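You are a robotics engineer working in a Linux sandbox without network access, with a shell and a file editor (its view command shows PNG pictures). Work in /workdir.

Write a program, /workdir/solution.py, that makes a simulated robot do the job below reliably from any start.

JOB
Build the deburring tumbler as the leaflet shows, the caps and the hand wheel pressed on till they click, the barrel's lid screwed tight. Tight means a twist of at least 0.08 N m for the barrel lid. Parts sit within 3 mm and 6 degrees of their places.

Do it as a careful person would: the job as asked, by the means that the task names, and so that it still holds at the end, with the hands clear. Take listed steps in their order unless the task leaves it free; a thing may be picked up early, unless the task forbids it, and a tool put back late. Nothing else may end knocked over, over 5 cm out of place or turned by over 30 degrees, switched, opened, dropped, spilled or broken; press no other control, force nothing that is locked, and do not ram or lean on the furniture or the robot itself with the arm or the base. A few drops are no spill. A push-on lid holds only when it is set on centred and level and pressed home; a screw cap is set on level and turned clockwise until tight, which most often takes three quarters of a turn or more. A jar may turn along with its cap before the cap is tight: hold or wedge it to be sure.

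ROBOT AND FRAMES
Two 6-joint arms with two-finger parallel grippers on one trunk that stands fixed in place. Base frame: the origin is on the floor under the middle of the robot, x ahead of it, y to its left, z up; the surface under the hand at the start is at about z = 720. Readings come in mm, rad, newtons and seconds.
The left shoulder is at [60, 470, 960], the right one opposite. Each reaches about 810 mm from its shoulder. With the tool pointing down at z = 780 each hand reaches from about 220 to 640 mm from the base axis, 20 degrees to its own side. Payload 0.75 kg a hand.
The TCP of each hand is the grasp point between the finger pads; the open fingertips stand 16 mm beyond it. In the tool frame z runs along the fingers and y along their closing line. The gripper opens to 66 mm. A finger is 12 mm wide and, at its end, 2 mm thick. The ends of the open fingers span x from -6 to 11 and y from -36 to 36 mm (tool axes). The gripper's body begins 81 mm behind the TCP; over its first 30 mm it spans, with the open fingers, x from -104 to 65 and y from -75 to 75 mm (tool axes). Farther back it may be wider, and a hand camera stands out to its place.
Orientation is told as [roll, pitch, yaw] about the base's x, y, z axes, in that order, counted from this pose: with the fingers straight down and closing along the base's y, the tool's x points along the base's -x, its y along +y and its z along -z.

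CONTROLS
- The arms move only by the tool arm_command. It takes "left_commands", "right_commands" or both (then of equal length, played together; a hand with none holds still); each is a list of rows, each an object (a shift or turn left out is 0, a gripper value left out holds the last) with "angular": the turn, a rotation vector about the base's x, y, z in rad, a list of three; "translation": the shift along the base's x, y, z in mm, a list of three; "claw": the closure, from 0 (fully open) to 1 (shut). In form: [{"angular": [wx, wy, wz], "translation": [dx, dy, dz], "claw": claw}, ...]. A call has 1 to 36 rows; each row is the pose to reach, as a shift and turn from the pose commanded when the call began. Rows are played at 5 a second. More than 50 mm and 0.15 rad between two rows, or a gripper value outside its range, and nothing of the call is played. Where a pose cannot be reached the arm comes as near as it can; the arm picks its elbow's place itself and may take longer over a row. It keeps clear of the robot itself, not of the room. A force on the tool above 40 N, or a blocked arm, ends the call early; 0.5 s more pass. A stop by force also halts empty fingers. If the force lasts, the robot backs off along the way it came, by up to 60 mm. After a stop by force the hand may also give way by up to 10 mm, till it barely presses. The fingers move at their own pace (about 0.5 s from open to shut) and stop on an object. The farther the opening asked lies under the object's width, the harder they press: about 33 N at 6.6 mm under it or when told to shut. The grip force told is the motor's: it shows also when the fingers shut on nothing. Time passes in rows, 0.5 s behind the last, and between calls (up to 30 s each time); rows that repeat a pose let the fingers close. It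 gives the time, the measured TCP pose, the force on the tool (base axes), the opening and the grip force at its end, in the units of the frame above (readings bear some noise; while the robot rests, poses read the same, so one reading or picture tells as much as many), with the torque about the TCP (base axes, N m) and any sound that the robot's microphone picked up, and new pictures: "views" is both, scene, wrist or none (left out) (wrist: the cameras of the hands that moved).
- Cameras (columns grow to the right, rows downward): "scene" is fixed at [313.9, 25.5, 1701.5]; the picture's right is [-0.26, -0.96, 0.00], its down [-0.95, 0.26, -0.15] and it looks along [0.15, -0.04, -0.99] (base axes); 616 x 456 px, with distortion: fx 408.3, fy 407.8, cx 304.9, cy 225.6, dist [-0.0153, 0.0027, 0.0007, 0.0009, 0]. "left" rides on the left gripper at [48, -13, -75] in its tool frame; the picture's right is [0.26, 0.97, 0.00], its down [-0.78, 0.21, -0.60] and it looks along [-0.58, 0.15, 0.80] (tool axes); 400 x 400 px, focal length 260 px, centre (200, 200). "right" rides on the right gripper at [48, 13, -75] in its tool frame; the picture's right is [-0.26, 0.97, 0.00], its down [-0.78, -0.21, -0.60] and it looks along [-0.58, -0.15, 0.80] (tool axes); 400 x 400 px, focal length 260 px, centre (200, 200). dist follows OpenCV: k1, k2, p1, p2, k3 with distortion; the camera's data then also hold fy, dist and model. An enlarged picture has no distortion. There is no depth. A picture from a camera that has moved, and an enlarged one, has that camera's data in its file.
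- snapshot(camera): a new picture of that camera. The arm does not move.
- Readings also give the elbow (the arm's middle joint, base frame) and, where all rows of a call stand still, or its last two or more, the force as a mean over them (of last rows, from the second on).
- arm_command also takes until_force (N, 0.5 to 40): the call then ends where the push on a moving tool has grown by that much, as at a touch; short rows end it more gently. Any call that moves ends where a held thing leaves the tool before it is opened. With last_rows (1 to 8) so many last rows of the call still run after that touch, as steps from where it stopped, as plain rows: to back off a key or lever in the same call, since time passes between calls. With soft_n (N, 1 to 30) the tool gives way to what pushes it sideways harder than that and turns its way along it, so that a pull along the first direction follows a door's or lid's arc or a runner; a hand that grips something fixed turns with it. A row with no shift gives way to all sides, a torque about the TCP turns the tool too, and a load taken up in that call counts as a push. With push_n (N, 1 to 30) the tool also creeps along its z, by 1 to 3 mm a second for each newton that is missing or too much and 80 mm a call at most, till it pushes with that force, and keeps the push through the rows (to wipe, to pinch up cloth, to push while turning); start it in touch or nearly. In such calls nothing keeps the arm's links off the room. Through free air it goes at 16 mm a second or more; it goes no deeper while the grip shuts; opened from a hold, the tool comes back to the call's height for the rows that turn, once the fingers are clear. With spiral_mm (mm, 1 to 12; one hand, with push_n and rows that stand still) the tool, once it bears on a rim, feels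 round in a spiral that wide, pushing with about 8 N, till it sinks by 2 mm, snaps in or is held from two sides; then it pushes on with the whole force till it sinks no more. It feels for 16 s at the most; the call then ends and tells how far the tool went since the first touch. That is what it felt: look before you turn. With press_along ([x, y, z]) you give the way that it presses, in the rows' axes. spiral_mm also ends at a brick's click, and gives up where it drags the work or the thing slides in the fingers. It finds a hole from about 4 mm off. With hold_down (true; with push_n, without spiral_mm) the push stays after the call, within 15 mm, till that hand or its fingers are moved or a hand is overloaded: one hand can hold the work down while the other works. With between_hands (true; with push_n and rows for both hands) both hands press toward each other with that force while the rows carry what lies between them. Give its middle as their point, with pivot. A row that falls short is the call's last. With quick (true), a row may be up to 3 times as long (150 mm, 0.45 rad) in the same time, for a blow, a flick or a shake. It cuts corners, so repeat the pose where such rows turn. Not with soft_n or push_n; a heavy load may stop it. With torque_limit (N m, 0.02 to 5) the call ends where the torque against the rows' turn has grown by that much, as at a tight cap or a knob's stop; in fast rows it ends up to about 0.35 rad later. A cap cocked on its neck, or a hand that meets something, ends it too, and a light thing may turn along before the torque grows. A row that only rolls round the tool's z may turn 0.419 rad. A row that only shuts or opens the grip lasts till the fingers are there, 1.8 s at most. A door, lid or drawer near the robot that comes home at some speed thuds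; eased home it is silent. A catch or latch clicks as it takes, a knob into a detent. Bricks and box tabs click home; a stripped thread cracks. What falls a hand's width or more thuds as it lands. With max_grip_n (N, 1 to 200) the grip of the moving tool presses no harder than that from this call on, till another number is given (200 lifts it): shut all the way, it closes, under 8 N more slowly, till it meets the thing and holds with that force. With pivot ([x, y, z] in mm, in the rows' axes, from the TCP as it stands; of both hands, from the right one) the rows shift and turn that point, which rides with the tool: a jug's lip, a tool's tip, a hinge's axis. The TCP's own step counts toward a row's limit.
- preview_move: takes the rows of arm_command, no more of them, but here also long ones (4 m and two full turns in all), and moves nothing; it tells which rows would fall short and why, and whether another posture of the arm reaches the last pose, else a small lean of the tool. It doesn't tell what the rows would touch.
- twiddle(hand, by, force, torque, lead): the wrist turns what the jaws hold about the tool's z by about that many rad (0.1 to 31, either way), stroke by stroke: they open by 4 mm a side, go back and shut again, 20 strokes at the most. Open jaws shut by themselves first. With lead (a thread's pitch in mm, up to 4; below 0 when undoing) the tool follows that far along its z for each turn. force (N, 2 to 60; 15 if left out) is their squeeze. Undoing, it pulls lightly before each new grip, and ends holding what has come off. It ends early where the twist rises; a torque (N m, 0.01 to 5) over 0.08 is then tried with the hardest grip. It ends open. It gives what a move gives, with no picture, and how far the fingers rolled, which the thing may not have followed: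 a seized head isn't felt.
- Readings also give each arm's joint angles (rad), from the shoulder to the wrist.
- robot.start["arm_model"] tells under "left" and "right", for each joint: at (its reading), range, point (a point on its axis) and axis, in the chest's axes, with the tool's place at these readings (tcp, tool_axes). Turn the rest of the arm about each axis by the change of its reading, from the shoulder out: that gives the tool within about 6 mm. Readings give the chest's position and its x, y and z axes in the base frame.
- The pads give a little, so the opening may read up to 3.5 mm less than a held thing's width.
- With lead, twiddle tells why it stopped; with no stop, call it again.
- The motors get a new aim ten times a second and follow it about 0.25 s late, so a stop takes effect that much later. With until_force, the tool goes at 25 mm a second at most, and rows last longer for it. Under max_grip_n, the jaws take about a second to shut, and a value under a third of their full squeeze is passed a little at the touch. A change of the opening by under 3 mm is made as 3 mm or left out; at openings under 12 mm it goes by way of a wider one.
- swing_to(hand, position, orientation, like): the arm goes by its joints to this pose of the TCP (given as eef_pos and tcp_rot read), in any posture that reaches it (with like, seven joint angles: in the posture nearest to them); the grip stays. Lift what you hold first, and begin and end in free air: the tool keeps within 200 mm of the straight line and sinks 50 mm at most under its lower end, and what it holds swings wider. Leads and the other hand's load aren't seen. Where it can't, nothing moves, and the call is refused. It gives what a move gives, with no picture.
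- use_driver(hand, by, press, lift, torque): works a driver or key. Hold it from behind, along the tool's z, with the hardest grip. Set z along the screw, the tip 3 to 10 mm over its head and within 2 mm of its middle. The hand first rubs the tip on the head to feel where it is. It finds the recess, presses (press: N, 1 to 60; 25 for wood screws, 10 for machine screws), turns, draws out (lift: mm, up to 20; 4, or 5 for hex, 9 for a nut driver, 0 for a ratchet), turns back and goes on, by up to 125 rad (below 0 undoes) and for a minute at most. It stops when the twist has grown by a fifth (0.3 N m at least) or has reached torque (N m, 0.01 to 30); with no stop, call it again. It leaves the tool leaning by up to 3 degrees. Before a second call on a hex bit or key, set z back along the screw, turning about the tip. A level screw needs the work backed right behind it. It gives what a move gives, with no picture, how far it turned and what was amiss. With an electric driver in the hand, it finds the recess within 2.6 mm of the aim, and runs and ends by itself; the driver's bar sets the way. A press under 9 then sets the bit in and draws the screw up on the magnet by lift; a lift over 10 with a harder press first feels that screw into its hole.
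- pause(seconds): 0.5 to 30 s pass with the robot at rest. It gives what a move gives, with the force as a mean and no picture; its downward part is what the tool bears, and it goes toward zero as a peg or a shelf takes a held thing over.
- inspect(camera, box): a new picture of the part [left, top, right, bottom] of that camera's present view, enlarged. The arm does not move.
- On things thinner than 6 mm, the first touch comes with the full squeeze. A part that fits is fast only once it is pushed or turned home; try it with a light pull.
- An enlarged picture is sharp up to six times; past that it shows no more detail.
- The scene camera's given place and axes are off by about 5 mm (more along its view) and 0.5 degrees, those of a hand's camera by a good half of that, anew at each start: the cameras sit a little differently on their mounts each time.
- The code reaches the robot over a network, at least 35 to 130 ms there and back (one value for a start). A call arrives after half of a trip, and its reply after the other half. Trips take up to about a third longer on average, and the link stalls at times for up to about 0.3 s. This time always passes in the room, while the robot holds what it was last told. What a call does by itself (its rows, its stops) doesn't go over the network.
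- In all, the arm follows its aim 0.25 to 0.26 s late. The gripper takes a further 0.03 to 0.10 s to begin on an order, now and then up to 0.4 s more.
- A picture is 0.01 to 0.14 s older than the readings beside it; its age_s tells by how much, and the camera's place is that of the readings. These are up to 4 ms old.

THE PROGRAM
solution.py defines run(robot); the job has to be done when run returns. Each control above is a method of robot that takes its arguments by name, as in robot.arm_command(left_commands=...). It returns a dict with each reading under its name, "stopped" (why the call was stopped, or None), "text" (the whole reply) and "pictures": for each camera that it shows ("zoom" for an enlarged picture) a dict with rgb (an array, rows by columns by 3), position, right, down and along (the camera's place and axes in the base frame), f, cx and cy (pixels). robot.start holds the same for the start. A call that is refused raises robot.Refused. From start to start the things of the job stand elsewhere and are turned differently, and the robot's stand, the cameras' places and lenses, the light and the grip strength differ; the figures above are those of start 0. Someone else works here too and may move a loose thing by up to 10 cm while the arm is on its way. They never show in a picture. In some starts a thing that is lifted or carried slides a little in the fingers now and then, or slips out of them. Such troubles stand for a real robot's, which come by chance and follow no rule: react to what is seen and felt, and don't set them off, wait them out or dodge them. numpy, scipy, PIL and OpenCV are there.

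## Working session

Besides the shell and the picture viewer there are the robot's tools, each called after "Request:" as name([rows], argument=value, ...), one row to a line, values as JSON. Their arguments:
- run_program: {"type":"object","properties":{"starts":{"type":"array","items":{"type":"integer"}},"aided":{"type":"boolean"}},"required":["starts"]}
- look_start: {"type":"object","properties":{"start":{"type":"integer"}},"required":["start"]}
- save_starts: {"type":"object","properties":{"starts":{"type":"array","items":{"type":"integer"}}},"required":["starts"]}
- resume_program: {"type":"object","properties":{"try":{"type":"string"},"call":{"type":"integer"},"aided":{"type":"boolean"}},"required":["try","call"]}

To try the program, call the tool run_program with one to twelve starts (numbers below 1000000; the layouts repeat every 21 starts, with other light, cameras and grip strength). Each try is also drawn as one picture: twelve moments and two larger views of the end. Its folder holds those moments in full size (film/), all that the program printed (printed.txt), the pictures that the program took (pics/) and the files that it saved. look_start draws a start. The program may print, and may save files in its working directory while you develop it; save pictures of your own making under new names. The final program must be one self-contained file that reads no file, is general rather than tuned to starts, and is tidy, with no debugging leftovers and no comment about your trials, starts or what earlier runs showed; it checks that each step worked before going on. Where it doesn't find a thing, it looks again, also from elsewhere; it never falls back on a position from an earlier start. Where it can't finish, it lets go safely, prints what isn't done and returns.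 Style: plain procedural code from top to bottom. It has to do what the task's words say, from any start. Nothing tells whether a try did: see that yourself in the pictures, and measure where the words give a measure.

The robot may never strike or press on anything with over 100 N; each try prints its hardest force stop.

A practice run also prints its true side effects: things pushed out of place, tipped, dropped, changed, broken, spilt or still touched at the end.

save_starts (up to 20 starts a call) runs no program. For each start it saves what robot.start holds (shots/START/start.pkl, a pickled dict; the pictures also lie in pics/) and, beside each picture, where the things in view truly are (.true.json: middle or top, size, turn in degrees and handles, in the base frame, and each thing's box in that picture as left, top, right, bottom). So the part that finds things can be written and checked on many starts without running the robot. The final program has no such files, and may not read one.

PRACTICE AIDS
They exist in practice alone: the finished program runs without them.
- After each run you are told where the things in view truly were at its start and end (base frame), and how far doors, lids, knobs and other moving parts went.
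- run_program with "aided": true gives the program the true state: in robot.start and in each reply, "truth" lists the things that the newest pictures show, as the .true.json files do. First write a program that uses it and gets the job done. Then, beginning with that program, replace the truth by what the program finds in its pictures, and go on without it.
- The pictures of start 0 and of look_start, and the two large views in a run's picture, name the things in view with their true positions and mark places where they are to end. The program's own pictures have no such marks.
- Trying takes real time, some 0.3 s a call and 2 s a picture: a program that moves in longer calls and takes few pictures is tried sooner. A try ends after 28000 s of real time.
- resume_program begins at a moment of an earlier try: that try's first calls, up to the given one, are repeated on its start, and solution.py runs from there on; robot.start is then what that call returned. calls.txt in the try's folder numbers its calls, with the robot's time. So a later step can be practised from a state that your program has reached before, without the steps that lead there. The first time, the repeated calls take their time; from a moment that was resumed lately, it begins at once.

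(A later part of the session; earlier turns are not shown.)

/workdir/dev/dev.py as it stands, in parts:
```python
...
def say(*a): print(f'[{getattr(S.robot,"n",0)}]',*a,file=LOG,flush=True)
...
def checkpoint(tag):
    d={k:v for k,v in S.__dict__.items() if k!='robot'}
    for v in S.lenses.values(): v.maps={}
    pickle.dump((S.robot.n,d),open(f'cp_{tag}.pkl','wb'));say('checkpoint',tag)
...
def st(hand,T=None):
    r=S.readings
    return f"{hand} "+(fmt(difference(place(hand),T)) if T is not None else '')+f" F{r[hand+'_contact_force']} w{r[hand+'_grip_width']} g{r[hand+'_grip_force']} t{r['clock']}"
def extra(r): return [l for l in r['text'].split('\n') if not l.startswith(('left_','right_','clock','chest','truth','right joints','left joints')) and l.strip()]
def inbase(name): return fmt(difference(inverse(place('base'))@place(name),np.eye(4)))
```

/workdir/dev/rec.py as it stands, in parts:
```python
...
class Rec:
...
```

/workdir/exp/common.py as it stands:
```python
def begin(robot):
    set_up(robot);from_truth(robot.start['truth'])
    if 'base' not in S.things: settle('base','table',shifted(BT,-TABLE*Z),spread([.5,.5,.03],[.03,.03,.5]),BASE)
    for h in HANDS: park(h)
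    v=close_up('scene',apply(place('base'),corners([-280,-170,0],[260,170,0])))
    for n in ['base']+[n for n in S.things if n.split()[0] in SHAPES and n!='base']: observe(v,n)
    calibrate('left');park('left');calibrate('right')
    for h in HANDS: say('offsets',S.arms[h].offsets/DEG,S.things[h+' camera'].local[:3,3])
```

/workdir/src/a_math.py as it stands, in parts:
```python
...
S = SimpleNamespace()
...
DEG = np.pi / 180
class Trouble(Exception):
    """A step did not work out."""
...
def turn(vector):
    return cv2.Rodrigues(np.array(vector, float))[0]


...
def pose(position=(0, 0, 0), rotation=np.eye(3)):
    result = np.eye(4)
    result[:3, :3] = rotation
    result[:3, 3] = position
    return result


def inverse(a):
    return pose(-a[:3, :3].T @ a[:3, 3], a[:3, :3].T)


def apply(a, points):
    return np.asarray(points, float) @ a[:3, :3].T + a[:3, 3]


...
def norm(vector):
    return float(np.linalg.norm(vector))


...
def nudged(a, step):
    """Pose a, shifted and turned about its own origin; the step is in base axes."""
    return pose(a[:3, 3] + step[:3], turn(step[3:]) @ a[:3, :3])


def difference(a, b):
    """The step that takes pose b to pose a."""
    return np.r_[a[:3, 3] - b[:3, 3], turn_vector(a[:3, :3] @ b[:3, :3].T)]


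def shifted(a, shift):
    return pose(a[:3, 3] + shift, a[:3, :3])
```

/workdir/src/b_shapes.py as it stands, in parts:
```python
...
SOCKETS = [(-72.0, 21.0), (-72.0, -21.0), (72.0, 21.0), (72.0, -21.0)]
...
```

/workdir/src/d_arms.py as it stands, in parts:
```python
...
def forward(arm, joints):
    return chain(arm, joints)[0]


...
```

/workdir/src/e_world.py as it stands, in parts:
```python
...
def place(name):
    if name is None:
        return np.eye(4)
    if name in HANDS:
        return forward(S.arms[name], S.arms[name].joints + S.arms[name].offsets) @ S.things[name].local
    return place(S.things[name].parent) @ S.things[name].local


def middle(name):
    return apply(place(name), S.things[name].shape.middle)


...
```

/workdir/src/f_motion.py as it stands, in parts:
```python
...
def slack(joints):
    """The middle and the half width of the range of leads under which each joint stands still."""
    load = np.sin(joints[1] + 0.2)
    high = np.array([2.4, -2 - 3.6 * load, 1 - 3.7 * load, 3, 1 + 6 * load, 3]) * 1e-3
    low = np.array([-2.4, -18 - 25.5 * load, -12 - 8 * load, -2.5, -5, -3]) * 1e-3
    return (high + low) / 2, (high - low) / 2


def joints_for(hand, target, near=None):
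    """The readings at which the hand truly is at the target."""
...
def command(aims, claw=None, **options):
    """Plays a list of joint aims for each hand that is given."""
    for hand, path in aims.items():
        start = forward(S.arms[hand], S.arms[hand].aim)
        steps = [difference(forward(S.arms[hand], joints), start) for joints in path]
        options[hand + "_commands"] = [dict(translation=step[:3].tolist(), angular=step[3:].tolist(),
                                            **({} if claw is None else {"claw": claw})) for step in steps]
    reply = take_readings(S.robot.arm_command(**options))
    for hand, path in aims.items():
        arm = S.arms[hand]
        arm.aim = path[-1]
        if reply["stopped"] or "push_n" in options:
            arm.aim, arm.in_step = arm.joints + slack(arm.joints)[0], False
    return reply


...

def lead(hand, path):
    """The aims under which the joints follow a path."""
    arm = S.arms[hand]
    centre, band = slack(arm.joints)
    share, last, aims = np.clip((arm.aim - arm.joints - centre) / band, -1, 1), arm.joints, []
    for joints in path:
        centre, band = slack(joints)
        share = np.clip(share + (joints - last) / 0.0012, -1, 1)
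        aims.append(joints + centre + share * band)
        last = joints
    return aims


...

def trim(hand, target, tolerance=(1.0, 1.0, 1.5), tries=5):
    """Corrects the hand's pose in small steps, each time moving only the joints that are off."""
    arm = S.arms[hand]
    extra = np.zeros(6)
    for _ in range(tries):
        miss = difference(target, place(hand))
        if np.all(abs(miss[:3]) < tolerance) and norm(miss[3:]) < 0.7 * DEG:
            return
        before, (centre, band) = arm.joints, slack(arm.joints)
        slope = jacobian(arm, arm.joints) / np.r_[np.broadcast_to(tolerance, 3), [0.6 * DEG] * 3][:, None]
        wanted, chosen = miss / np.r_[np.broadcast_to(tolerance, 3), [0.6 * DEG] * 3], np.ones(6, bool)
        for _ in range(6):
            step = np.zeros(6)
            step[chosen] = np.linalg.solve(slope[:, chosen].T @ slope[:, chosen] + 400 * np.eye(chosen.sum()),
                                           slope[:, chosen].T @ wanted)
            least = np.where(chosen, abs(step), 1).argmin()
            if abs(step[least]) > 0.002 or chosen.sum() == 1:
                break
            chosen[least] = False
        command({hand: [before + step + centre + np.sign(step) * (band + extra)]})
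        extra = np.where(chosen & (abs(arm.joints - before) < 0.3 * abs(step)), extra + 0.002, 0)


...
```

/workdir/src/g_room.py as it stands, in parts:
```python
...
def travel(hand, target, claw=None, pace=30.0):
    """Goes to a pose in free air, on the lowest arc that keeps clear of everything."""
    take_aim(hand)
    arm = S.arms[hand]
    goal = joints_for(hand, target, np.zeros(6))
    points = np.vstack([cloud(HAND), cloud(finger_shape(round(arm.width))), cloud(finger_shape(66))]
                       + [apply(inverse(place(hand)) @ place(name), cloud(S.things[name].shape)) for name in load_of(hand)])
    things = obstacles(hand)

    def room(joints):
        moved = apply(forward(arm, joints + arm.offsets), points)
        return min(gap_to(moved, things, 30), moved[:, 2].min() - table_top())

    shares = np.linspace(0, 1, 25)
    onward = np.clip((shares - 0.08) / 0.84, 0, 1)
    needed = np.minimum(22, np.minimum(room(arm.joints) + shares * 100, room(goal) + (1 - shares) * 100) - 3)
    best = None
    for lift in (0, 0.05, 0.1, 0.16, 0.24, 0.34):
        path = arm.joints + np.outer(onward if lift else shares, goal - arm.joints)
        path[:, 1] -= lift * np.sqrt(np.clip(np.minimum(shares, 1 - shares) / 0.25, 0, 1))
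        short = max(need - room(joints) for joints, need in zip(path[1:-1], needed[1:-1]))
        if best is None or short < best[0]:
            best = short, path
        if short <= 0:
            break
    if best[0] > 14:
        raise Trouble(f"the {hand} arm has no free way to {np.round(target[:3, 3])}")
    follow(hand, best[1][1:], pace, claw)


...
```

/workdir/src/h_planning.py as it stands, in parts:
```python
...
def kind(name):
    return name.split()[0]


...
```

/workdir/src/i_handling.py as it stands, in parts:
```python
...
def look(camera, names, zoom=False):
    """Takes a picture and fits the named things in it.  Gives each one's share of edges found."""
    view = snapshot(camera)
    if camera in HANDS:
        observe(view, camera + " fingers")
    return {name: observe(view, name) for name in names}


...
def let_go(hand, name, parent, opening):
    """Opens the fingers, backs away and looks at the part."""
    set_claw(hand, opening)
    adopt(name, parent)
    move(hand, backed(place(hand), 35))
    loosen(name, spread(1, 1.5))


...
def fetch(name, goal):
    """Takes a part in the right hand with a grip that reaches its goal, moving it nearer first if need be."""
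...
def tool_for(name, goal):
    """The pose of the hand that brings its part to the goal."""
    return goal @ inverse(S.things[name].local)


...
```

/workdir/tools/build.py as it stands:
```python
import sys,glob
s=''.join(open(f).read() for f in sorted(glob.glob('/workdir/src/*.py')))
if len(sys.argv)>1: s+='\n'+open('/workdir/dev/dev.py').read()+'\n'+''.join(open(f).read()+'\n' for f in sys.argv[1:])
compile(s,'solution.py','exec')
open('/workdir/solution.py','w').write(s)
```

Request:
resume_program(try="011_start1", call=61, aided=true)

```text
start 1: the program ran to its end; ended at 374 s after 182 calls; force stops 0; side effects: none; picture: runs/013_start1/film.png
truly, at the start (base frame, mm): chip pan middle [417.0, -24.0, 730.0], turned -139.0 degrees; bearing block middle [493.0, 60.0, 743.0], turned -160.0 degrees; bearing block middle [559.0, 113.0, 743.0], turned -155.0 degrees; bearing block middle [637.0, 132.0, 743.0], turned -101.0 degrees; bearing block middle [538.0, 42.0, 743.0], turned -110.0 degrees; drive roller middle [602.0, -129.0, 740.0], turned 135.0 degrees; idle roller middle [645.0, -157.0, 740.0], turned 135.0 degrees; tumbler barrel middle [628.0, 3.0, 769.0], turned 65.0 degrees; bearing cap middle [288.0, -267.0, 726.0], turned -162.0 degrees; bearing cap middle [324.0, -89.0, 726.0], turned -145.0 degrees; bearing cap middle [239.0, -137.0, 726.0], turned -129.0 degrees; bearing cap middle [331.0, -206.0, 726.0], turned -167.0 degrees; hand wheel middle [390.0, -230.0, 729.0], turned 65.0 degrees; barrel lid middle [475.0, -296.0, 727.0], turned 62.0 degrees; leaflet middle [669.0, -332.0, 853.0], turned -137.0 degrees; tumbler base middle [491.0, -110.0, 730.0], turned -135.0 degrees
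truly, at the end (base frame, mm): chip pan middle [413.0, -20.0, 730.0], turned -140.0 degrees; bearing block middle [407.0, -29.0, 744.0], turned -137.0 degrees; bearing block middle [485.0, -96.0, 738.0], turned -143.0 degrees; bearing block middle [354.0, -202.0, 732.0], turned 160.0 degrees; bearing block middle [456.0, -183.0, 763.0], turned -127.0 degrees; drive roller middle [602.0, -129.0, 740.0], turned 135.0 degrees; idle roller middle [645.0, -157.0, 740.0], turned 135.0 degrees; tumbler barrel middle [628.0, 3.0, 769.0], turned 65.0 degrees; bearing cap middle [288.0, -267.0, 726.0], turned -162.0 degrees; bearing cap middle [324.0, -89.0, 726.0], turned -145.0 degrees; bearing cap middle [239.0, -137.0, 726.0], turned -129.0 degrees; bearing cap middle [326.0, -204.0, 726.0], turned -171.0 degrees; hand wheel middle [391.0, -236.0, 729.0], turned 64.0 degrees; tumbler base middle [480.0, -119.0, 730.0], turned -135.0 degrees; roller rest middle [627.0, -139.0, 731.0], turned -135.0 degrees; leaflet middle [669.0, -332.0, 853.0], turned -137.0 degrees
```

View /workdir/runs/013_start1/film.png

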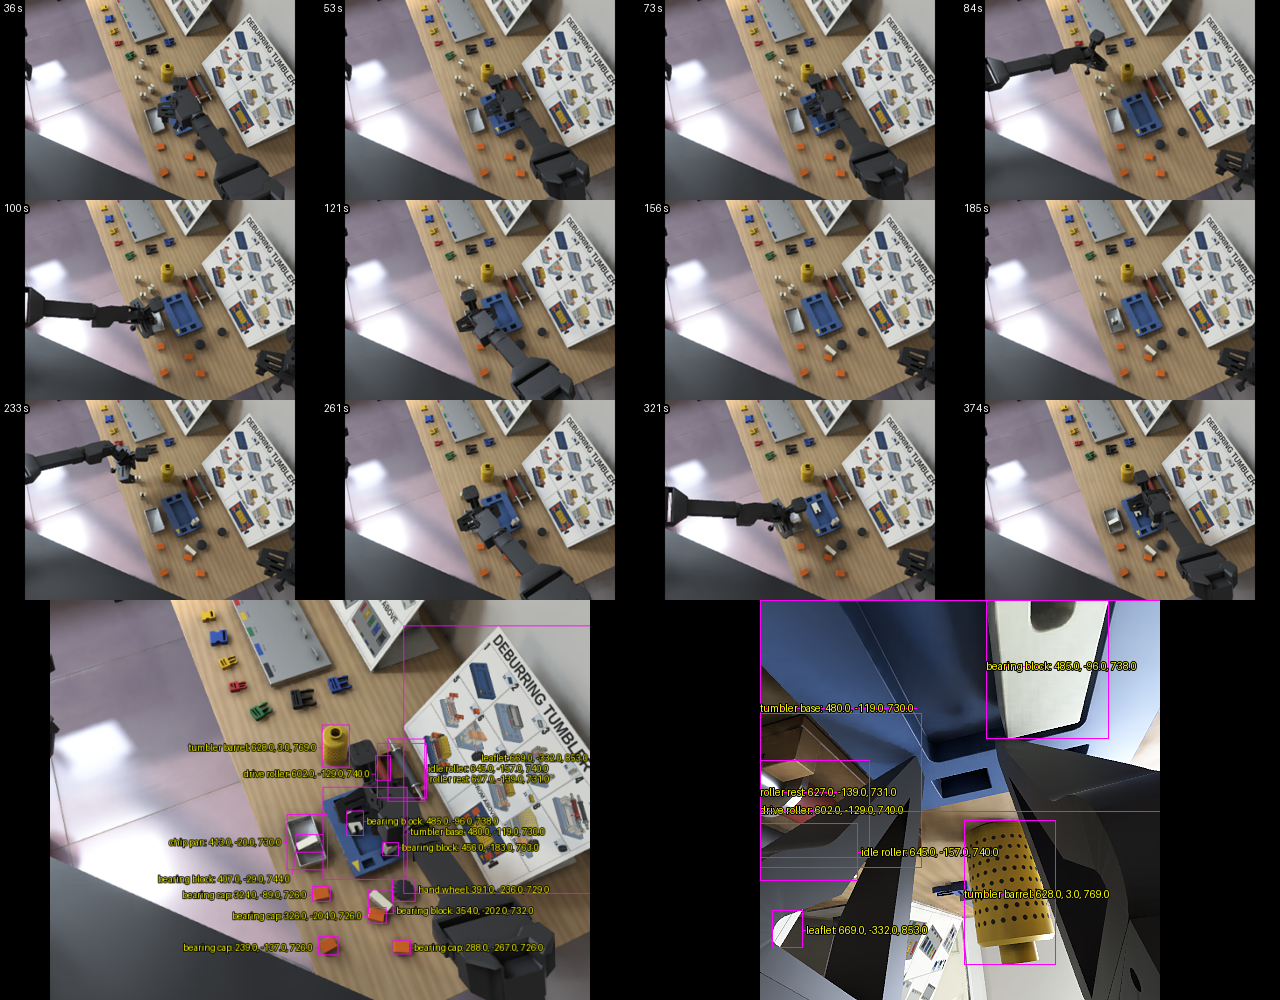

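```bash
cd /workdir && cat runs/013_start1/dev.txt | cut -c1-220; head -70 runs/013_start1/calls.txt | tail -12; tail -5 runs/011_start1/calls.txt
```

```text
[64]   obs left 259 block 3 0.65 [ 0.08 -1.14 -0.15 -0.02 -0.    0.07] sd [2.26 2.26 0.87 0.3  0.29 3.06]
[70]   obs left 259 block 3 0.81 [ 1.43 -0.4  -0.76 -0.06 -0.06 -0.73] sd [1.05 0.66 0.75 0.29 0.28 1.2 ]
[73]   obs left 259 block 3 0.92 [ 0.33 -0.03 -0.    0.01 -0.09 -0.05] sd [0.69 0.32 0.52 0.42 0.74 0.44]
[82]   obs left 259 block 3 0.69 [ 3.39 -0.35  1.28 -0.01 -0.06  0.42] sd [1.87 1.84 0.8  0.29 0.28 2.52]
[85]   obs right 259 block 3 0.77 [-0.08  1.72  0.66  0.03 -0.08  0.25] sd [2.38 2.36 0.82 0.29 0.28 3.22]
[94]   obs right 259 block 3 0.85 [-0.46  0.27  1.44 -0.05 -0.08 -0.17] sd [0.69 0.63 0.73 0.27 0.27 1.09]
[97]   obs right 259 block 3 0.96 [-0.1  -0.26  0.96 -0.11  0.01  0.03] sd [0.48 0.48 0.63 0.6  0.6  0.43]
[97] block 3 right  F[2.1, 2.8, -5.7] w22.9 g33.4 t122.4 20
[100]   obs right 259 base 0.37 [-0. -0.  0.  0.  0.  0.] sd [0.93 0.96 0.88 0.27 0.28 0.29]
[100]   obs right 259 block 3 0.64 [-0.01 -0.01  0.02 -0.02 -0.01 -0.01] sd [0.3  0.24 0.33 0.41 0.44 0.38]
[105] right  F[0.9, 0.7, -3.0] w22.9 g33.4 t130.1 [ 74.22 -21.63  18.27   0.76  -0.74   0.23]
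[105] checkpoint block 3
[106] right  F[-6.4, -4.3, 8.5] w22.9 g33.0 t147.8 [ 68.71 -20.66  15.59   0.76   1.04   1.26] ['the right tool went since the first touch: [0.6, 0.9, -1.6]']
[107]   obs right 259 base 0.34 [-0. -0.  0.  0. -0.  0.] sd [0.93 0.98 0.89 0.27 0.28 0.29]
[107]   obs right 259 block 3 0.54 [ 0.    0.   -0.01  0.06  0.01 -0.01] sd [0.29 0.24 0.31 0.39 0.42 0.37]
[107] [ 68.7  -20.66  15.58   0.71   1.08   1.25]
[111]   obs right 259 base 0.42 [-0.18 -1.33 -2.24 -0.6   0.52  0.04] sd [0.96 0.99 0.93 0.27 0.28 0.29]
[111]   obs right 259 block 3 0.18 [-0. -0.  0. -0.  0.  0.] sd [1.13 1.12 1.12 1.55 1.56 1.55]
[111] [ 70.29 -21.1   12.11   0.66   1.02   0.87]
[114]   obs left 259 block 4 0.9 [ 0.72 -0.84 -0.32 -0.04 -0.02  0.36] sd [2.21 2.21 0.8  0.29 0.29 3.05]
[123]   obs left 259 block 4 0.91 [ 0.23 -0.42 -0.14 -0.09  0.09 -0.8 ] sd [0.78 0.61 0.68 0.27 0.27 1.  ]
[126]   obs left 259 block 4 0.9 [ 0.54 -0.13  0.12  0.07  0.02 -0.06] sd [0.63 0.35 0.55 0.46 0.71 0.43]
[132]   obs left 259 block 4 0.73 [ 2.31 -1.15  0.6  -0.01 -0.03  0.27] sd [1.76 1.77 0.74 0.28 0.27 2.52]
[135]   obs right 259 block 4 0.85 [-0.31  1.95  0.48  0.01 -0.07  0.17] sd [2.36 2.33 0.78 0.28 0.28 3.23]
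[142]   obs right 259 block 4 0.95 [-0.38 -0.7   1.   -0.02 -0.05 -0.03] sd [0.67 0.62 0.7  0.26 0.26 1.03]
[145]   obs right 259 block 4 0.95 [ 0.24 -0.09  0.97 -0.02 -0.2   0.1 ] sd [0.54 0.54 0.62 0.6  0.6  0.42]
[145] block 4 right  F[1.9, 1.8, -5.6] w23.1 g32.9 t197.5 20
[148]   obs right 259 base 0.47 [ 0.24 -1.32 -1.12 -0.18 -0.21  0.02] sd [0.92 0.9  0.83 0.26 0.28 0.28]
[148]   obs right 259 block 4 0.95 [-0.1  -0.15  0.18 -0.15  0.06  0.03] sd [0.3  0.25 0.37 0.4  0.42 0.37]
[149] right  F[4.5, 3.0, -0.8] w23.1 g33.1 t203.0 [72.39 21.93 24.3   0.13 -0.11 -0.37]
[149] checkpoint block 4
[150] right  F[-4.6, -1.9, 8.4] w23.1 g32.9 t221.0 [66.   22.52 17.38  0.48  1.84  1.5 ] ['the right tool went since the first touch: [0.6, 1.0, -1.9]']
[151]   obs right 259 base 0.44 [-0.29 -0.3  -0.22 -0.07 -0.03  0.04] sd [0.53 0.52 0.53 0.23 0.22 0.19]
[151]   obs right 259 block 4 0.6 [-0.03 -0.02  0.03  0.03 -0.    0.01] sd [0.24 0.2  0.28 0.31 0.34 0.34]
[151] [65.64 22.48 17.58  0.39  1.89  1.47]
[155]   obs right 259 base 0.44 [ 0.1  -0.17  0.   -0.04 -0.04  0.02] sd [0.59 0.55 0.6  0.23 0.22 0.19]
[155]   obs right 259 block 4 0.46 [ 0.91 -1.26  0.04  0.86  0.7   0.27] sd [1.06 1.06 1.08 1.54 1.54 1.54]
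[155] [69.65 28.54 12.63 -0.95  1.22  1.44]
[158]   obs left 259 block 2 0.88 [ 0.1  -0.11 -0.66 -0.04  0.01 -0.39] sd [2.23 2.24 0.79 0.29 0.29 3.05]
[164]   obs left 259 block 2 0.86 [ 0.28 -0.5  -0.16  0.02  0.06 -0.1 ] sd [0.6  0.63 0.64 0.26 0.27 0.8 ]
[167]   obs left 259 block 2 0.93 [ 0.18 -0.25  0.31  0.04 -0.02 -0.03] sd [0.37 0.59 0.54 0.69 0.48 0.42]
[176]   obs left 259 block 2 0.55 [ 2.51 -1.13  0.6   0.   -0.04  0.17] sd [1.76 1.76 0.75 0.28 0.28 2.52]
[179]   obs right 259 block 2 0.88 [-0.35  1.48  0.43 -0.   -0.05  0.48] sd [2.35 2.32 0.76 0.27 0.27 3.21]
[183]   obs right 259 block 2 0.84 [-0.19 -0.32  0.71 -0.   -0.04 -0.06] sd [0.62 0.57 0.68 0.26 0.26 0.98]
[186]   obs right 259 block 2 0.9 [ 0.25 -0.04  0.83  0.07 -0.27  0.06] sd [0.54 0.55 0.66 0.6  0.6  0.42]
[186] block 2 right  F[0.3, 0.3, -6.6] w23.1 g33.2 t267.3 20
[189]   obs right 259 base 0.35 [ 0.  0.  0.  0. -0. -0.] sd [0.92 0.88 0.83 0.27 0.27 0.27]
[189]   obs right 259 block 2 0.88 [-0.06 -0.09  0.09 -0.1   0.08  0.02] sd [0.3  0.25 0.39 0.38 0.4  0.37]
[189] right  F[1.3, 0.3, 2.3] w23.1 g32.8 t270.9 [-71.9  -20.38  24.22   0.01  -0.24  -0.05]
[189] checkpoint block 2
[190] right  F[-9.1, -8.9, 12.4] w23.1 g32.9 t288.9 [-75.93 -20.38  14.56  -0.11   1.29  -1.27] ['the right tool went since the first touch: [0.4, 0.8, -3.4]']
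[191]   obs right 259 base 0.32 [-0.  0.  0.  0. -0. -0.] sd [0.91 0.87 0.84 0.27 0.27 0.27]
[191]   obs right 259 block 2 0.57 [ 0.   -0.01  0.   -0.    0.    0.02] sd [0.25 0.19 0.31 0.31 0.34 0.34]
[191] [-75.92 -20.37  14.56  -0.11   1.29  -1.25]
[195]   obs right 259 base 0.87 [ 0.49 -0.51 -0.95  0.04  0.03  0.03] sd [0.85 0.82 0.79 0.27 0.27 0.27]
[195]   obs right 259 block 2 0.19 [ 0.  0.  0. -0.  0. -0.] sd [1.14 1.13 1.14 1.54 1.54 1.54]
[195] [-70.61 -21.28   2.85   0.01   0.02  -1.13]
[198]   obs left 259 block 1 0.93 [-0.31  0.04 -0.53 -0.04  0.01  0.22] sd [2.22 2.23 0.77 0.28 0.29 3.05]
[205]   obs left 259 block 1 0.86 [ 0.23 -0.28 -0.11 -0.01  0.06 -0.08] sd [0.58 0.64 0.63 0.26 0.26 0.73]
[208]   obs left 259 block 1 0.94 [ 0.08  0.13  0.02  0.2  -0.07 -0.03] sd [0.34 0.6  0.53 0.71 0.46 0.42]
[219]   obs left 259 block 1 0.15 [ 0. -0. -0. -0.  0. -0.] sd [1.75 1.76 0.75 0.28 0.27 2.52]
[222]   obs right 259 block 1 0.33 [-0.  0.  0.  0. -0.  0.] sd [2.66 2.65 0.75 0.27 0.27 3.92]
[231]   obs right 259 block 1 0.41 [ 4.33 -0.08  0.38 -0.02 -0.04 -1.26] sd [2.65 2.64 0.75 0.27 0.27 3.92]
[234]   obs right 259 right fingers 0.14 [-0.  0.  0.  0.  0. -0.] sd [0.05 0.05 0.08 0.05 0.06 0.11]
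[234]   obs right 259 block 1 0.12 [-0. -0.  0.  0. -0.  0.] sd [0.68 0.66 0.66 0.6  0.61 0.41]
[234] block 1 right  F[0.8, 1.6, -5.0] w0.0 g26.0 t342.0 25
[237]   obs right 259 right fingers 0.11 [-0.  0.  0. -0.  0. -0.] sd [0.05 0.05 0.08 0.05 0.05 0.11]
[237]   obs right 259 base 0.64 [ 0.34 -0.48 -0.82 -0.12 -0.09  0.07] sd [0.85 0.9  0.81 0.27 0.27 0.27]
[237]   obs right 259 block 1 0.22 [-0.  0.  0.  0. -0.  0.] sd [0.67 0.67 0.65 0.6  0.6  0.41]
[237] right  F[1.4, 0.8, 2.2] w0.0 g26.2 t346.3 [-72.    19.82  25.07  -0.11  -0.16   0.12]
[237] checkpoint block 1
[238] right  F[-0.5, -1.1, 12.9] w0.0 g25.6 t365.7 [-69.81  20.89 -14.1    0.77   2.48  -0.7 ] ['the right tool went since the first touch: [-1.9, -1.0, -3.8]']
[239]   obs right 259 right fingers 0.12 [ 0.  0.  0. -0. -0.  0.] sd [0.06 0.06 0.08 0.05 0.06 0.11]
[239]   obs right 259 base 0.77 [ 0.    0.01 -0.07  0.01  0.   -0.01] sd [0.58 0.59 0.59 0.25 0.25 0.24]
[239]   obs right 259 block 1 None [ 0.  0.  0. -0. -0. -0.] sd [0.69 0.67 0.63 0.6  0.61 0.41]
[239] [-69.8   20.89 -14.04   0.78   2.47  -0.69]
[243]   obs right 259 base 0.61 [ 0.3  -0.21 -0.49 -0.06 -0.05 -0.07] sd [0.62 0.62 0.57 0.25 0.25 0.24]
[243]   obs right 259 block 1 0.17 [-0.  0.  0. -0. -0.  0.] sd [1.29 1.27 1.23 1.62 1.63 1.57]
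[243] [-69.66  22.35 -11.75   0.4    2.43  -1.43]
59 72.6 s arm_command
60 74.4 s arm_command
61 74.4 s snapshot
62 78.8 s arm_command
63 83.1 s arm_command
64 83.2 s snapshot
65 84.2 s arm_command
66 85.4 s arm_command
67 87.0 s arm_command
68 87.7 s arm_command
69 88.5 s arm_command
70 88.5 s snapshot
57 65.8 s snapshot
58 66.7 s arm_command
59 67.6 s arm_command
60 69.4 s arm_command
61 69.4 s snapshot
```

```bash
cd /workdir && paste runs/011_start1/calls.txt <(head -64 runs/013_start1/calls.txt) | head -66; cat runs/013_start1/printed.txt | head; ls runs/013_start1/film runs/013_start1/pics | head -40
```

```text
1 0.8 s swing_to	1 0.8 s swing_to
2 4.3 s arm_command	2 4.3 s arm_command
3 5.0 s swing_to	3 5.0 s swing_to
4 7.2 s arm_command	4 7.2 s arm_command
5 7.2 s inspect	5 7.2 s inspect
6 12.8 s arm_command	6 12.8 s arm_command
7 12.8 s snapshot	7 12.8 s snapshot
8 15.2 s arm_command	8 15.2 s arm_command
9 15.3 s snapshot	9 15.3 s snapshot
10 18.6 s arm_command	10 18.6 s arm_command
11 18.6 s snapshot	11 18.6 s snapshot
12 20.4 s arm_command	12 20.4 s arm_command
13 20.5 s snapshot	13 20.5 s snapshot
14 25.4 s arm_command	14 25.4 s arm_command
15 28.6 s arm_command	15 28.6 s arm_command
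16 28.6 s snapshot	16 28.6 s snapshot
17 31.0 s arm_command	17 31.0 s arm_command
18 31.1 s snapshot	18 31.1 s snapshot
19 34.4 s arm_command	19 34.4 s arm_command
20 34.4 s snapshot	20 34.4 s snapshot
21 36.1 s arm_command	21 36.1 s arm_command
22 36.1 s snapshot	22 36.1 s snapshot
23 38.0 s arm_command	23 38.0 s arm_command
24 38.1 s snapshot	24 38.1 s snapshot
25 39.0 s arm_command	25 39.0 s arm_command
26 39.7 s arm_command	26 39.7 s arm_command
27 41.7 s arm_command	27 41.7 s arm_command
28 42.5 s arm_command	28 42.5 s arm_command
29 43.3 s arm_command	29 43.3 s arm_command
30 44.0 s arm_command	30 44.0 s arm_command
31 44.8 s arm_command	31 44.8 s arm_command
32 45.6 s arm_command	32 45.6 s arm_command
33 45.6 s snapshot	33 45.6 s snapshot
34 47.2 s arm_command	34 47.2 s arm_command
35 48.7 s arm_command	35 49.2 s arm_command
36 48.8 s snapshot	36 49.3 s snapshot
37 51.2 s arm_command	37 51.5 s arm_command
38 52.5 s arm_command	38 52.9 s arm_command
39 53.3 s arm_command	39 53.6 s arm_command
40 54.0 s arm_command	40 54.4 s arm_command
41 54.1 s snapshot	41 54.5 s snapshot
42 55.0 s arm_command	42 55.3 s arm_command
43 55.9 s arm_command	43 56.1 s arm_command
44 56.7 s arm_command	44 56.9 s arm_command
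45 57.4 s arm_command	45 57.6 s arm_command
46 58.2 s arm_command	46 58.4 s arm_command
47 59.0 s arm_command	47 59.1 s arm_command
48 59.7 s arm_command	48 60.0 s arm_command
49 60.5 s arm_command	49 60.7 s arm_command
50 61.2 s arm_command	50 61.5 s arm_command
51 62.0 s arm_command	51 62.3 s arm_command
52 62.8 s arm_command	52 63.0 s arm_command
53 63.5 s arm_command	53 63.8 s arm_command
54 64.3 s arm_command	54 64.5 s arm_command
55 65.0 s arm_command	55 65.3 s arm_command
56 65.8 s arm_command	56 66.2 s arm_command
57 65.8 s snapshot	57 66.2 s snapshot
58 66.7 s arm_command	58 67.1 s arm_command
59 67.6 s arm_command	59 72.6 s arm_command
60 69.4 s arm_command	60 74.4 s arm_command
61 69.4 s snapshot	61 74.4 s snapshot
	62 78.8 s arm_command
	63 83.1 s arm_command
	64 83.2 s snapshot
runs/013_start1/film:
00_36s.png
01_53s.png
02_73s.png
03_84s.png
04_100s.png
05_121s.png
06_156s.png
07_185s.png
08_233s.png
09_261s.png
10_321s.png
11_374s.png

runs/013_start1/pics:
076_right.json
076_right.png
080_left.json
080_left.png
087_left.json
087_left.png
091_left.json
091_left.png
102_left.json
102_left.png
106_right.json
106_right.png
116_right.json
116_right.png
120_right.json
120_right.png
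123_right.json
123_right.png
132_right.json
132_right.png
136_right.json
136_right.png
140_left.json
140_left.png
150_left.json
```

```bash
cd /workdir && python3 - <<'E'
s=open('src/f_motion.py').read()
a=s.index('def lead(');b=s.index('def trim(')
s=s[:a]+'''def lead(hand, path, start):
    """The aims under which the joints follow a path."""
    centre, band = slack(start)
    share, aims = np.clip((S.arms[hand].aim - start - centre) / band, -1, 1), []
    for last, joints in zip([start, *path], path):
        centre, band = slack(joints)
        share = np.clip(share + (joints - last) / 0.0012, -1, 1)
        aims.append(joints + centre + share * band)
    return aims


def paced(hand, path, pace):
    """Points along a joint path, one for each row, that start and stop gently."""
    poses = [forward(S.arms[hand], joints) for joints in path]
    steps = np.array([difference(b, a) for a, b in zip(poses, poses[1:])])
    rows = np.r_[0, np.cumsum(np.max([np.linalg.norm(steps[:, :3], axis=1) / pace,
                                      np.linalg.norm(steps[:, 3:], axis=1) / min(0.1, pace / 150),
                                      abs(np.diff(path, axis=0)).max(1) / 0.15], axis=0) + 1e-6)]
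    count = int(np.ceil(rows[-1])) + 2
    speed = np.minimum(1.0, np.minimum(np.arange(count) + 1, count - np.arange(count)) / 3)
    marks = np.cumsum(speed) / speed.sum() * rows[-1]
    return np.array([np.interp(marks, rows, column) for column in np.transpose(path)]).T


def follow(hand, path, pace=30.0, claw=None):
    """Moves along a joint path, at about pace mm a row."""
    aims = lead(hand, paced(hand, path, pace), path[0])
    S.arms[hand].wish = path[-1]
    for part in np.array_split(aims, (len(aims) + 35) // 36):
        reply = command({hand: part}, claw)
        if reply["stopped"]:
            raise Trouble(f"the {hand} arm was stopped: {reply['stopped']}")


def straight(hand, start, targets):
    """A joint path that takes the tool along lines from one pose to the next."""
    path = [start]
    for target in targets:
        now = forward(S.arms[hand], path[-1] + S.arms[hand].offsets) @ S.things[hand].local
        step = difference(target, now)
        count = int(max(norm(step[:3]) / 20, norm(step[3:]) / 0.08)) + 1
        for share in np.arange(1, count + 1) / count:
            path.append(joints_for(hand, nudged(now, step * share), path[-1]))
    return path


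def move(hand, target, pace=15.0, claw=None):
    follow(hand, straight(hand, S.arms[hand].joints, [target]), pace, claw)


def press(hand, targets, pace=2.0):
    """Goes on from the pose last asked for; the tool presses by how far something keeps it from its way."""
    follow(hand, straight(hand, S.arms[hand].wish, targets), pace)


'''+s[b:]
s=s.replace('''        arm.aim = path[-1]
''','''        arm.aim = path[-1]
''')
open('src/f_motion.py','w').write(s)
s=open('src/g_room.py').read()
s=s.replace("follow(hand, best[1][1:], pace, claw)","follow(hand, best[1], pace, claw)")
open('src/g_room.py','w').write(s)
s=open('dev/dev.py').read()
s+='''
_command=command
def command(aims,claw=None,**o):
    r=_command(aims,claw,**o)
    e=extra(r)
    if e or r['stopped']: say('   !!',r['stopped'],e)
    return r
def true(name):
    """the truth of the nearest thing, in the base's frame"""
    t=S.readings.get('truth') or []
    c=middle(name);b=[x for x in t if x['name']=='tumbler base']
    if not t: return ''
    x=min(t,key=lambda x:norm(np.array(x['centre'])-c))
    B=pose(np.array(b[0]['centre'])-10*Z,turn(Z*b[0]['yaw']*DEG)) if b else place('base')
    return f"TRUE {x['name']} {apply(inverse(B),x['centre']).round(1)} yaw {x['yaw']} tilt {x['tilt']} "+(f"base {b[0]['centre']} {b[0]['yaw']}" if b else '')
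'''
open('dev/dev.py','w').write(s)
E
cat >> exp/common.py <<'E'
def slide_in(name,plan,entry,corner,lean,offset,depth,over=3.0):
    """entry: pose in the base at which the part enters; corner: low corner in base axes from its origin"""
    h=plan.hand;side=np.sign(np.r_[corner[:2],0])
    def at(across,height,share=1.0):
        R=turn(np.array([-side[1]*lean[1],side[0]*lean[0],0])*DEG*share)
        T=pose(entry[:3,3]+corner-R@corner+side*across+Z*height,R@entry[:3,:3])
        return tool_for(name,place('base')@T)
    def where(): return (apply(inverse(place('base'))@place(name),entry[:3,:3].T@corner)-entry[:3,3]-corner).round(1)
    travel(h,at(-offset,25));move(h,at(-offset,6));look(h,['base',name]);trim(h,at(-offset,3),1.2)
    say('hover',st(h),where(),inbase(name))
    move(h,at(-offset,-4),2);say('touch',st(h),where())
    press(h,[at(over,-4)],1);say('swept',st(h),where())
    press(h,[at(over,-9,.6)],1);say('down',st(h),where())
    press(h,[at(0,-depth-4,0)],1.5);say('home',st(h),where(),inbase(name))
    look(h,['base',name]);say(where(),true(name))
    return where()[2]
E
cat > exp/e5.py <<'E'
def run(robot):
    robot=rec.Rec(robot);begin(robot)
    h='right'
    plan=fetch('pan',place('base')@pose([0,0,10]));say(st(h),plan.grip.tilt)
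    rot=(inverse(place('base'))@plan.goal)[:3,:3]
    slide_in('pan',plan,pose([0,0,20],rot),np.array([51.5,-28.5,0]),(2,3),2,10)
    let_go(h,'pan','base',66);look(h,['base','pan']);say(inbase('pan'),true('pan'))
    bl=sorted([n for n in S.things if kind(n)=='block'],key=lambda n:-place(n)[:3,3]@place('base')[:3,1])
    for n,(x,y) in zip(bl,SOCKETS[::-1]):
        plan=fetch(n,place('base')@pose([x,y,8]));say(n,st(h),plan.grip.tilt)
        rot=(inverse(place('base'))@plan.goal)[:3,:3]
        for k in range(3):
            if slide_in(n,plan,pose([x,y,20],rot),np.array([8,np.sign(y)*12,0]),(6,4.5),2.5,12)<-7: break
            move(h,shifted(place(h),Z*15))
        let_go(h,n,'base',30);look(h,['base',n]);say(inbase(n),true(n))
    checkpoint('blocks')
E
python3 tools/build.py exp/common.py exp/e5.py
```

```text
(no output)
```

Request:
run_program(starts=[3], aided=true)

```text
start 3: the program ran to its end; ended at 282 s after 198 calls; force stops 0; side effects: none; picture: runs/014_start3/film.png
truly, at the start (base frame, mm): chip pan middle [430.0, -8.0, 730.0], turned -131.0 degrees; bearing block middle [564.0, 188.0, 743.0], turned -124.0 degrees; bearing block middle [559.0, 124.0, 743.0], turned -124.0 degrees; bearing block middle [494.0, 49.0, 743.0], turned -128.0 degrees; bearing block middle [515.0, 82.0, 743.0], turned -104.0 degrees; drive roller middle [583.0, -188.0, 740.0], turned 138.0 degrees; idle roller middle [627.0, -213.0, 740.0], turned 138.0 degrees; tumbler barrel middle [668.0, -62.0, 769.0], turned 80.0 degrees; bearing cap middle [241.0, -203.0, 726.0], turned -177.0 degrees; bearing cap middle [333.0, -40.0, 726.0], turned -140.0 degrees; bearing cap middle [291.0, -82.0, 726.0], turned -125.0 degrees; bearing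 cap middle [335.0, -110.0, 726.0], turned -161.0 degrees; hand wheel middle [386.0, -250.0, 729.0], turned 21.0 degrees; barrel lid middle [346.0, -299.0, 727.0], turned 53.0 degrees; tumbler base middle [491.0, -110.0, 730.0], turned -135.0 degrees; roller rest middle [608.0, -196.0, 731.0], turned -132.0 degrees
truly, at the end (base frame, mm): chip pan middle [493.0, -105.0, 750.0], turned -135.0 degrees; bearing block middle [558.0, -74.0, 753.0], turned -135.0 degrees; bearing block middle [455.0, -176.0, 753.0], turned -135.0 degrees; bearing block middle [425.0, -146.0, 753.0], turned -135.0 degrees; bearing block middle [528.0, -43.0, 753.0], turned -135.0 degrees; drive roller middle [583.0, -188.0, 740.0], turned 138.0 degrees; idle roller middle [627.0, -213.0, 740.0], turned 138.0 degrees; tumbler barrel middle [668.0, -62.0, 769.0], turned 80.0 degrees; bearing cap middle [241.0, -203.0, 726.0], turned -177.0 degrees; bearing cap middle [333.0, -40.0, 726.0], turned -140.0 degrees; bearing cap middle [291.0, -82.0, 726.0], turned -125.0 degrees; bearing cap middle [335.0, -110.0, 726.0], turned -161.0 degrees; hand wheel middle [386.0, -250.0, 729.0], turned 21.0 degrees; barrel lid middle [346.0, -299.0, 727.0], turned 53.0 degrees; tumbler base middle [491.0, -110.0, 730.0], turned -135.0 degrees; roller rest middle [608.0, -196.0, 731.0], turned -132.0 degrees
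```

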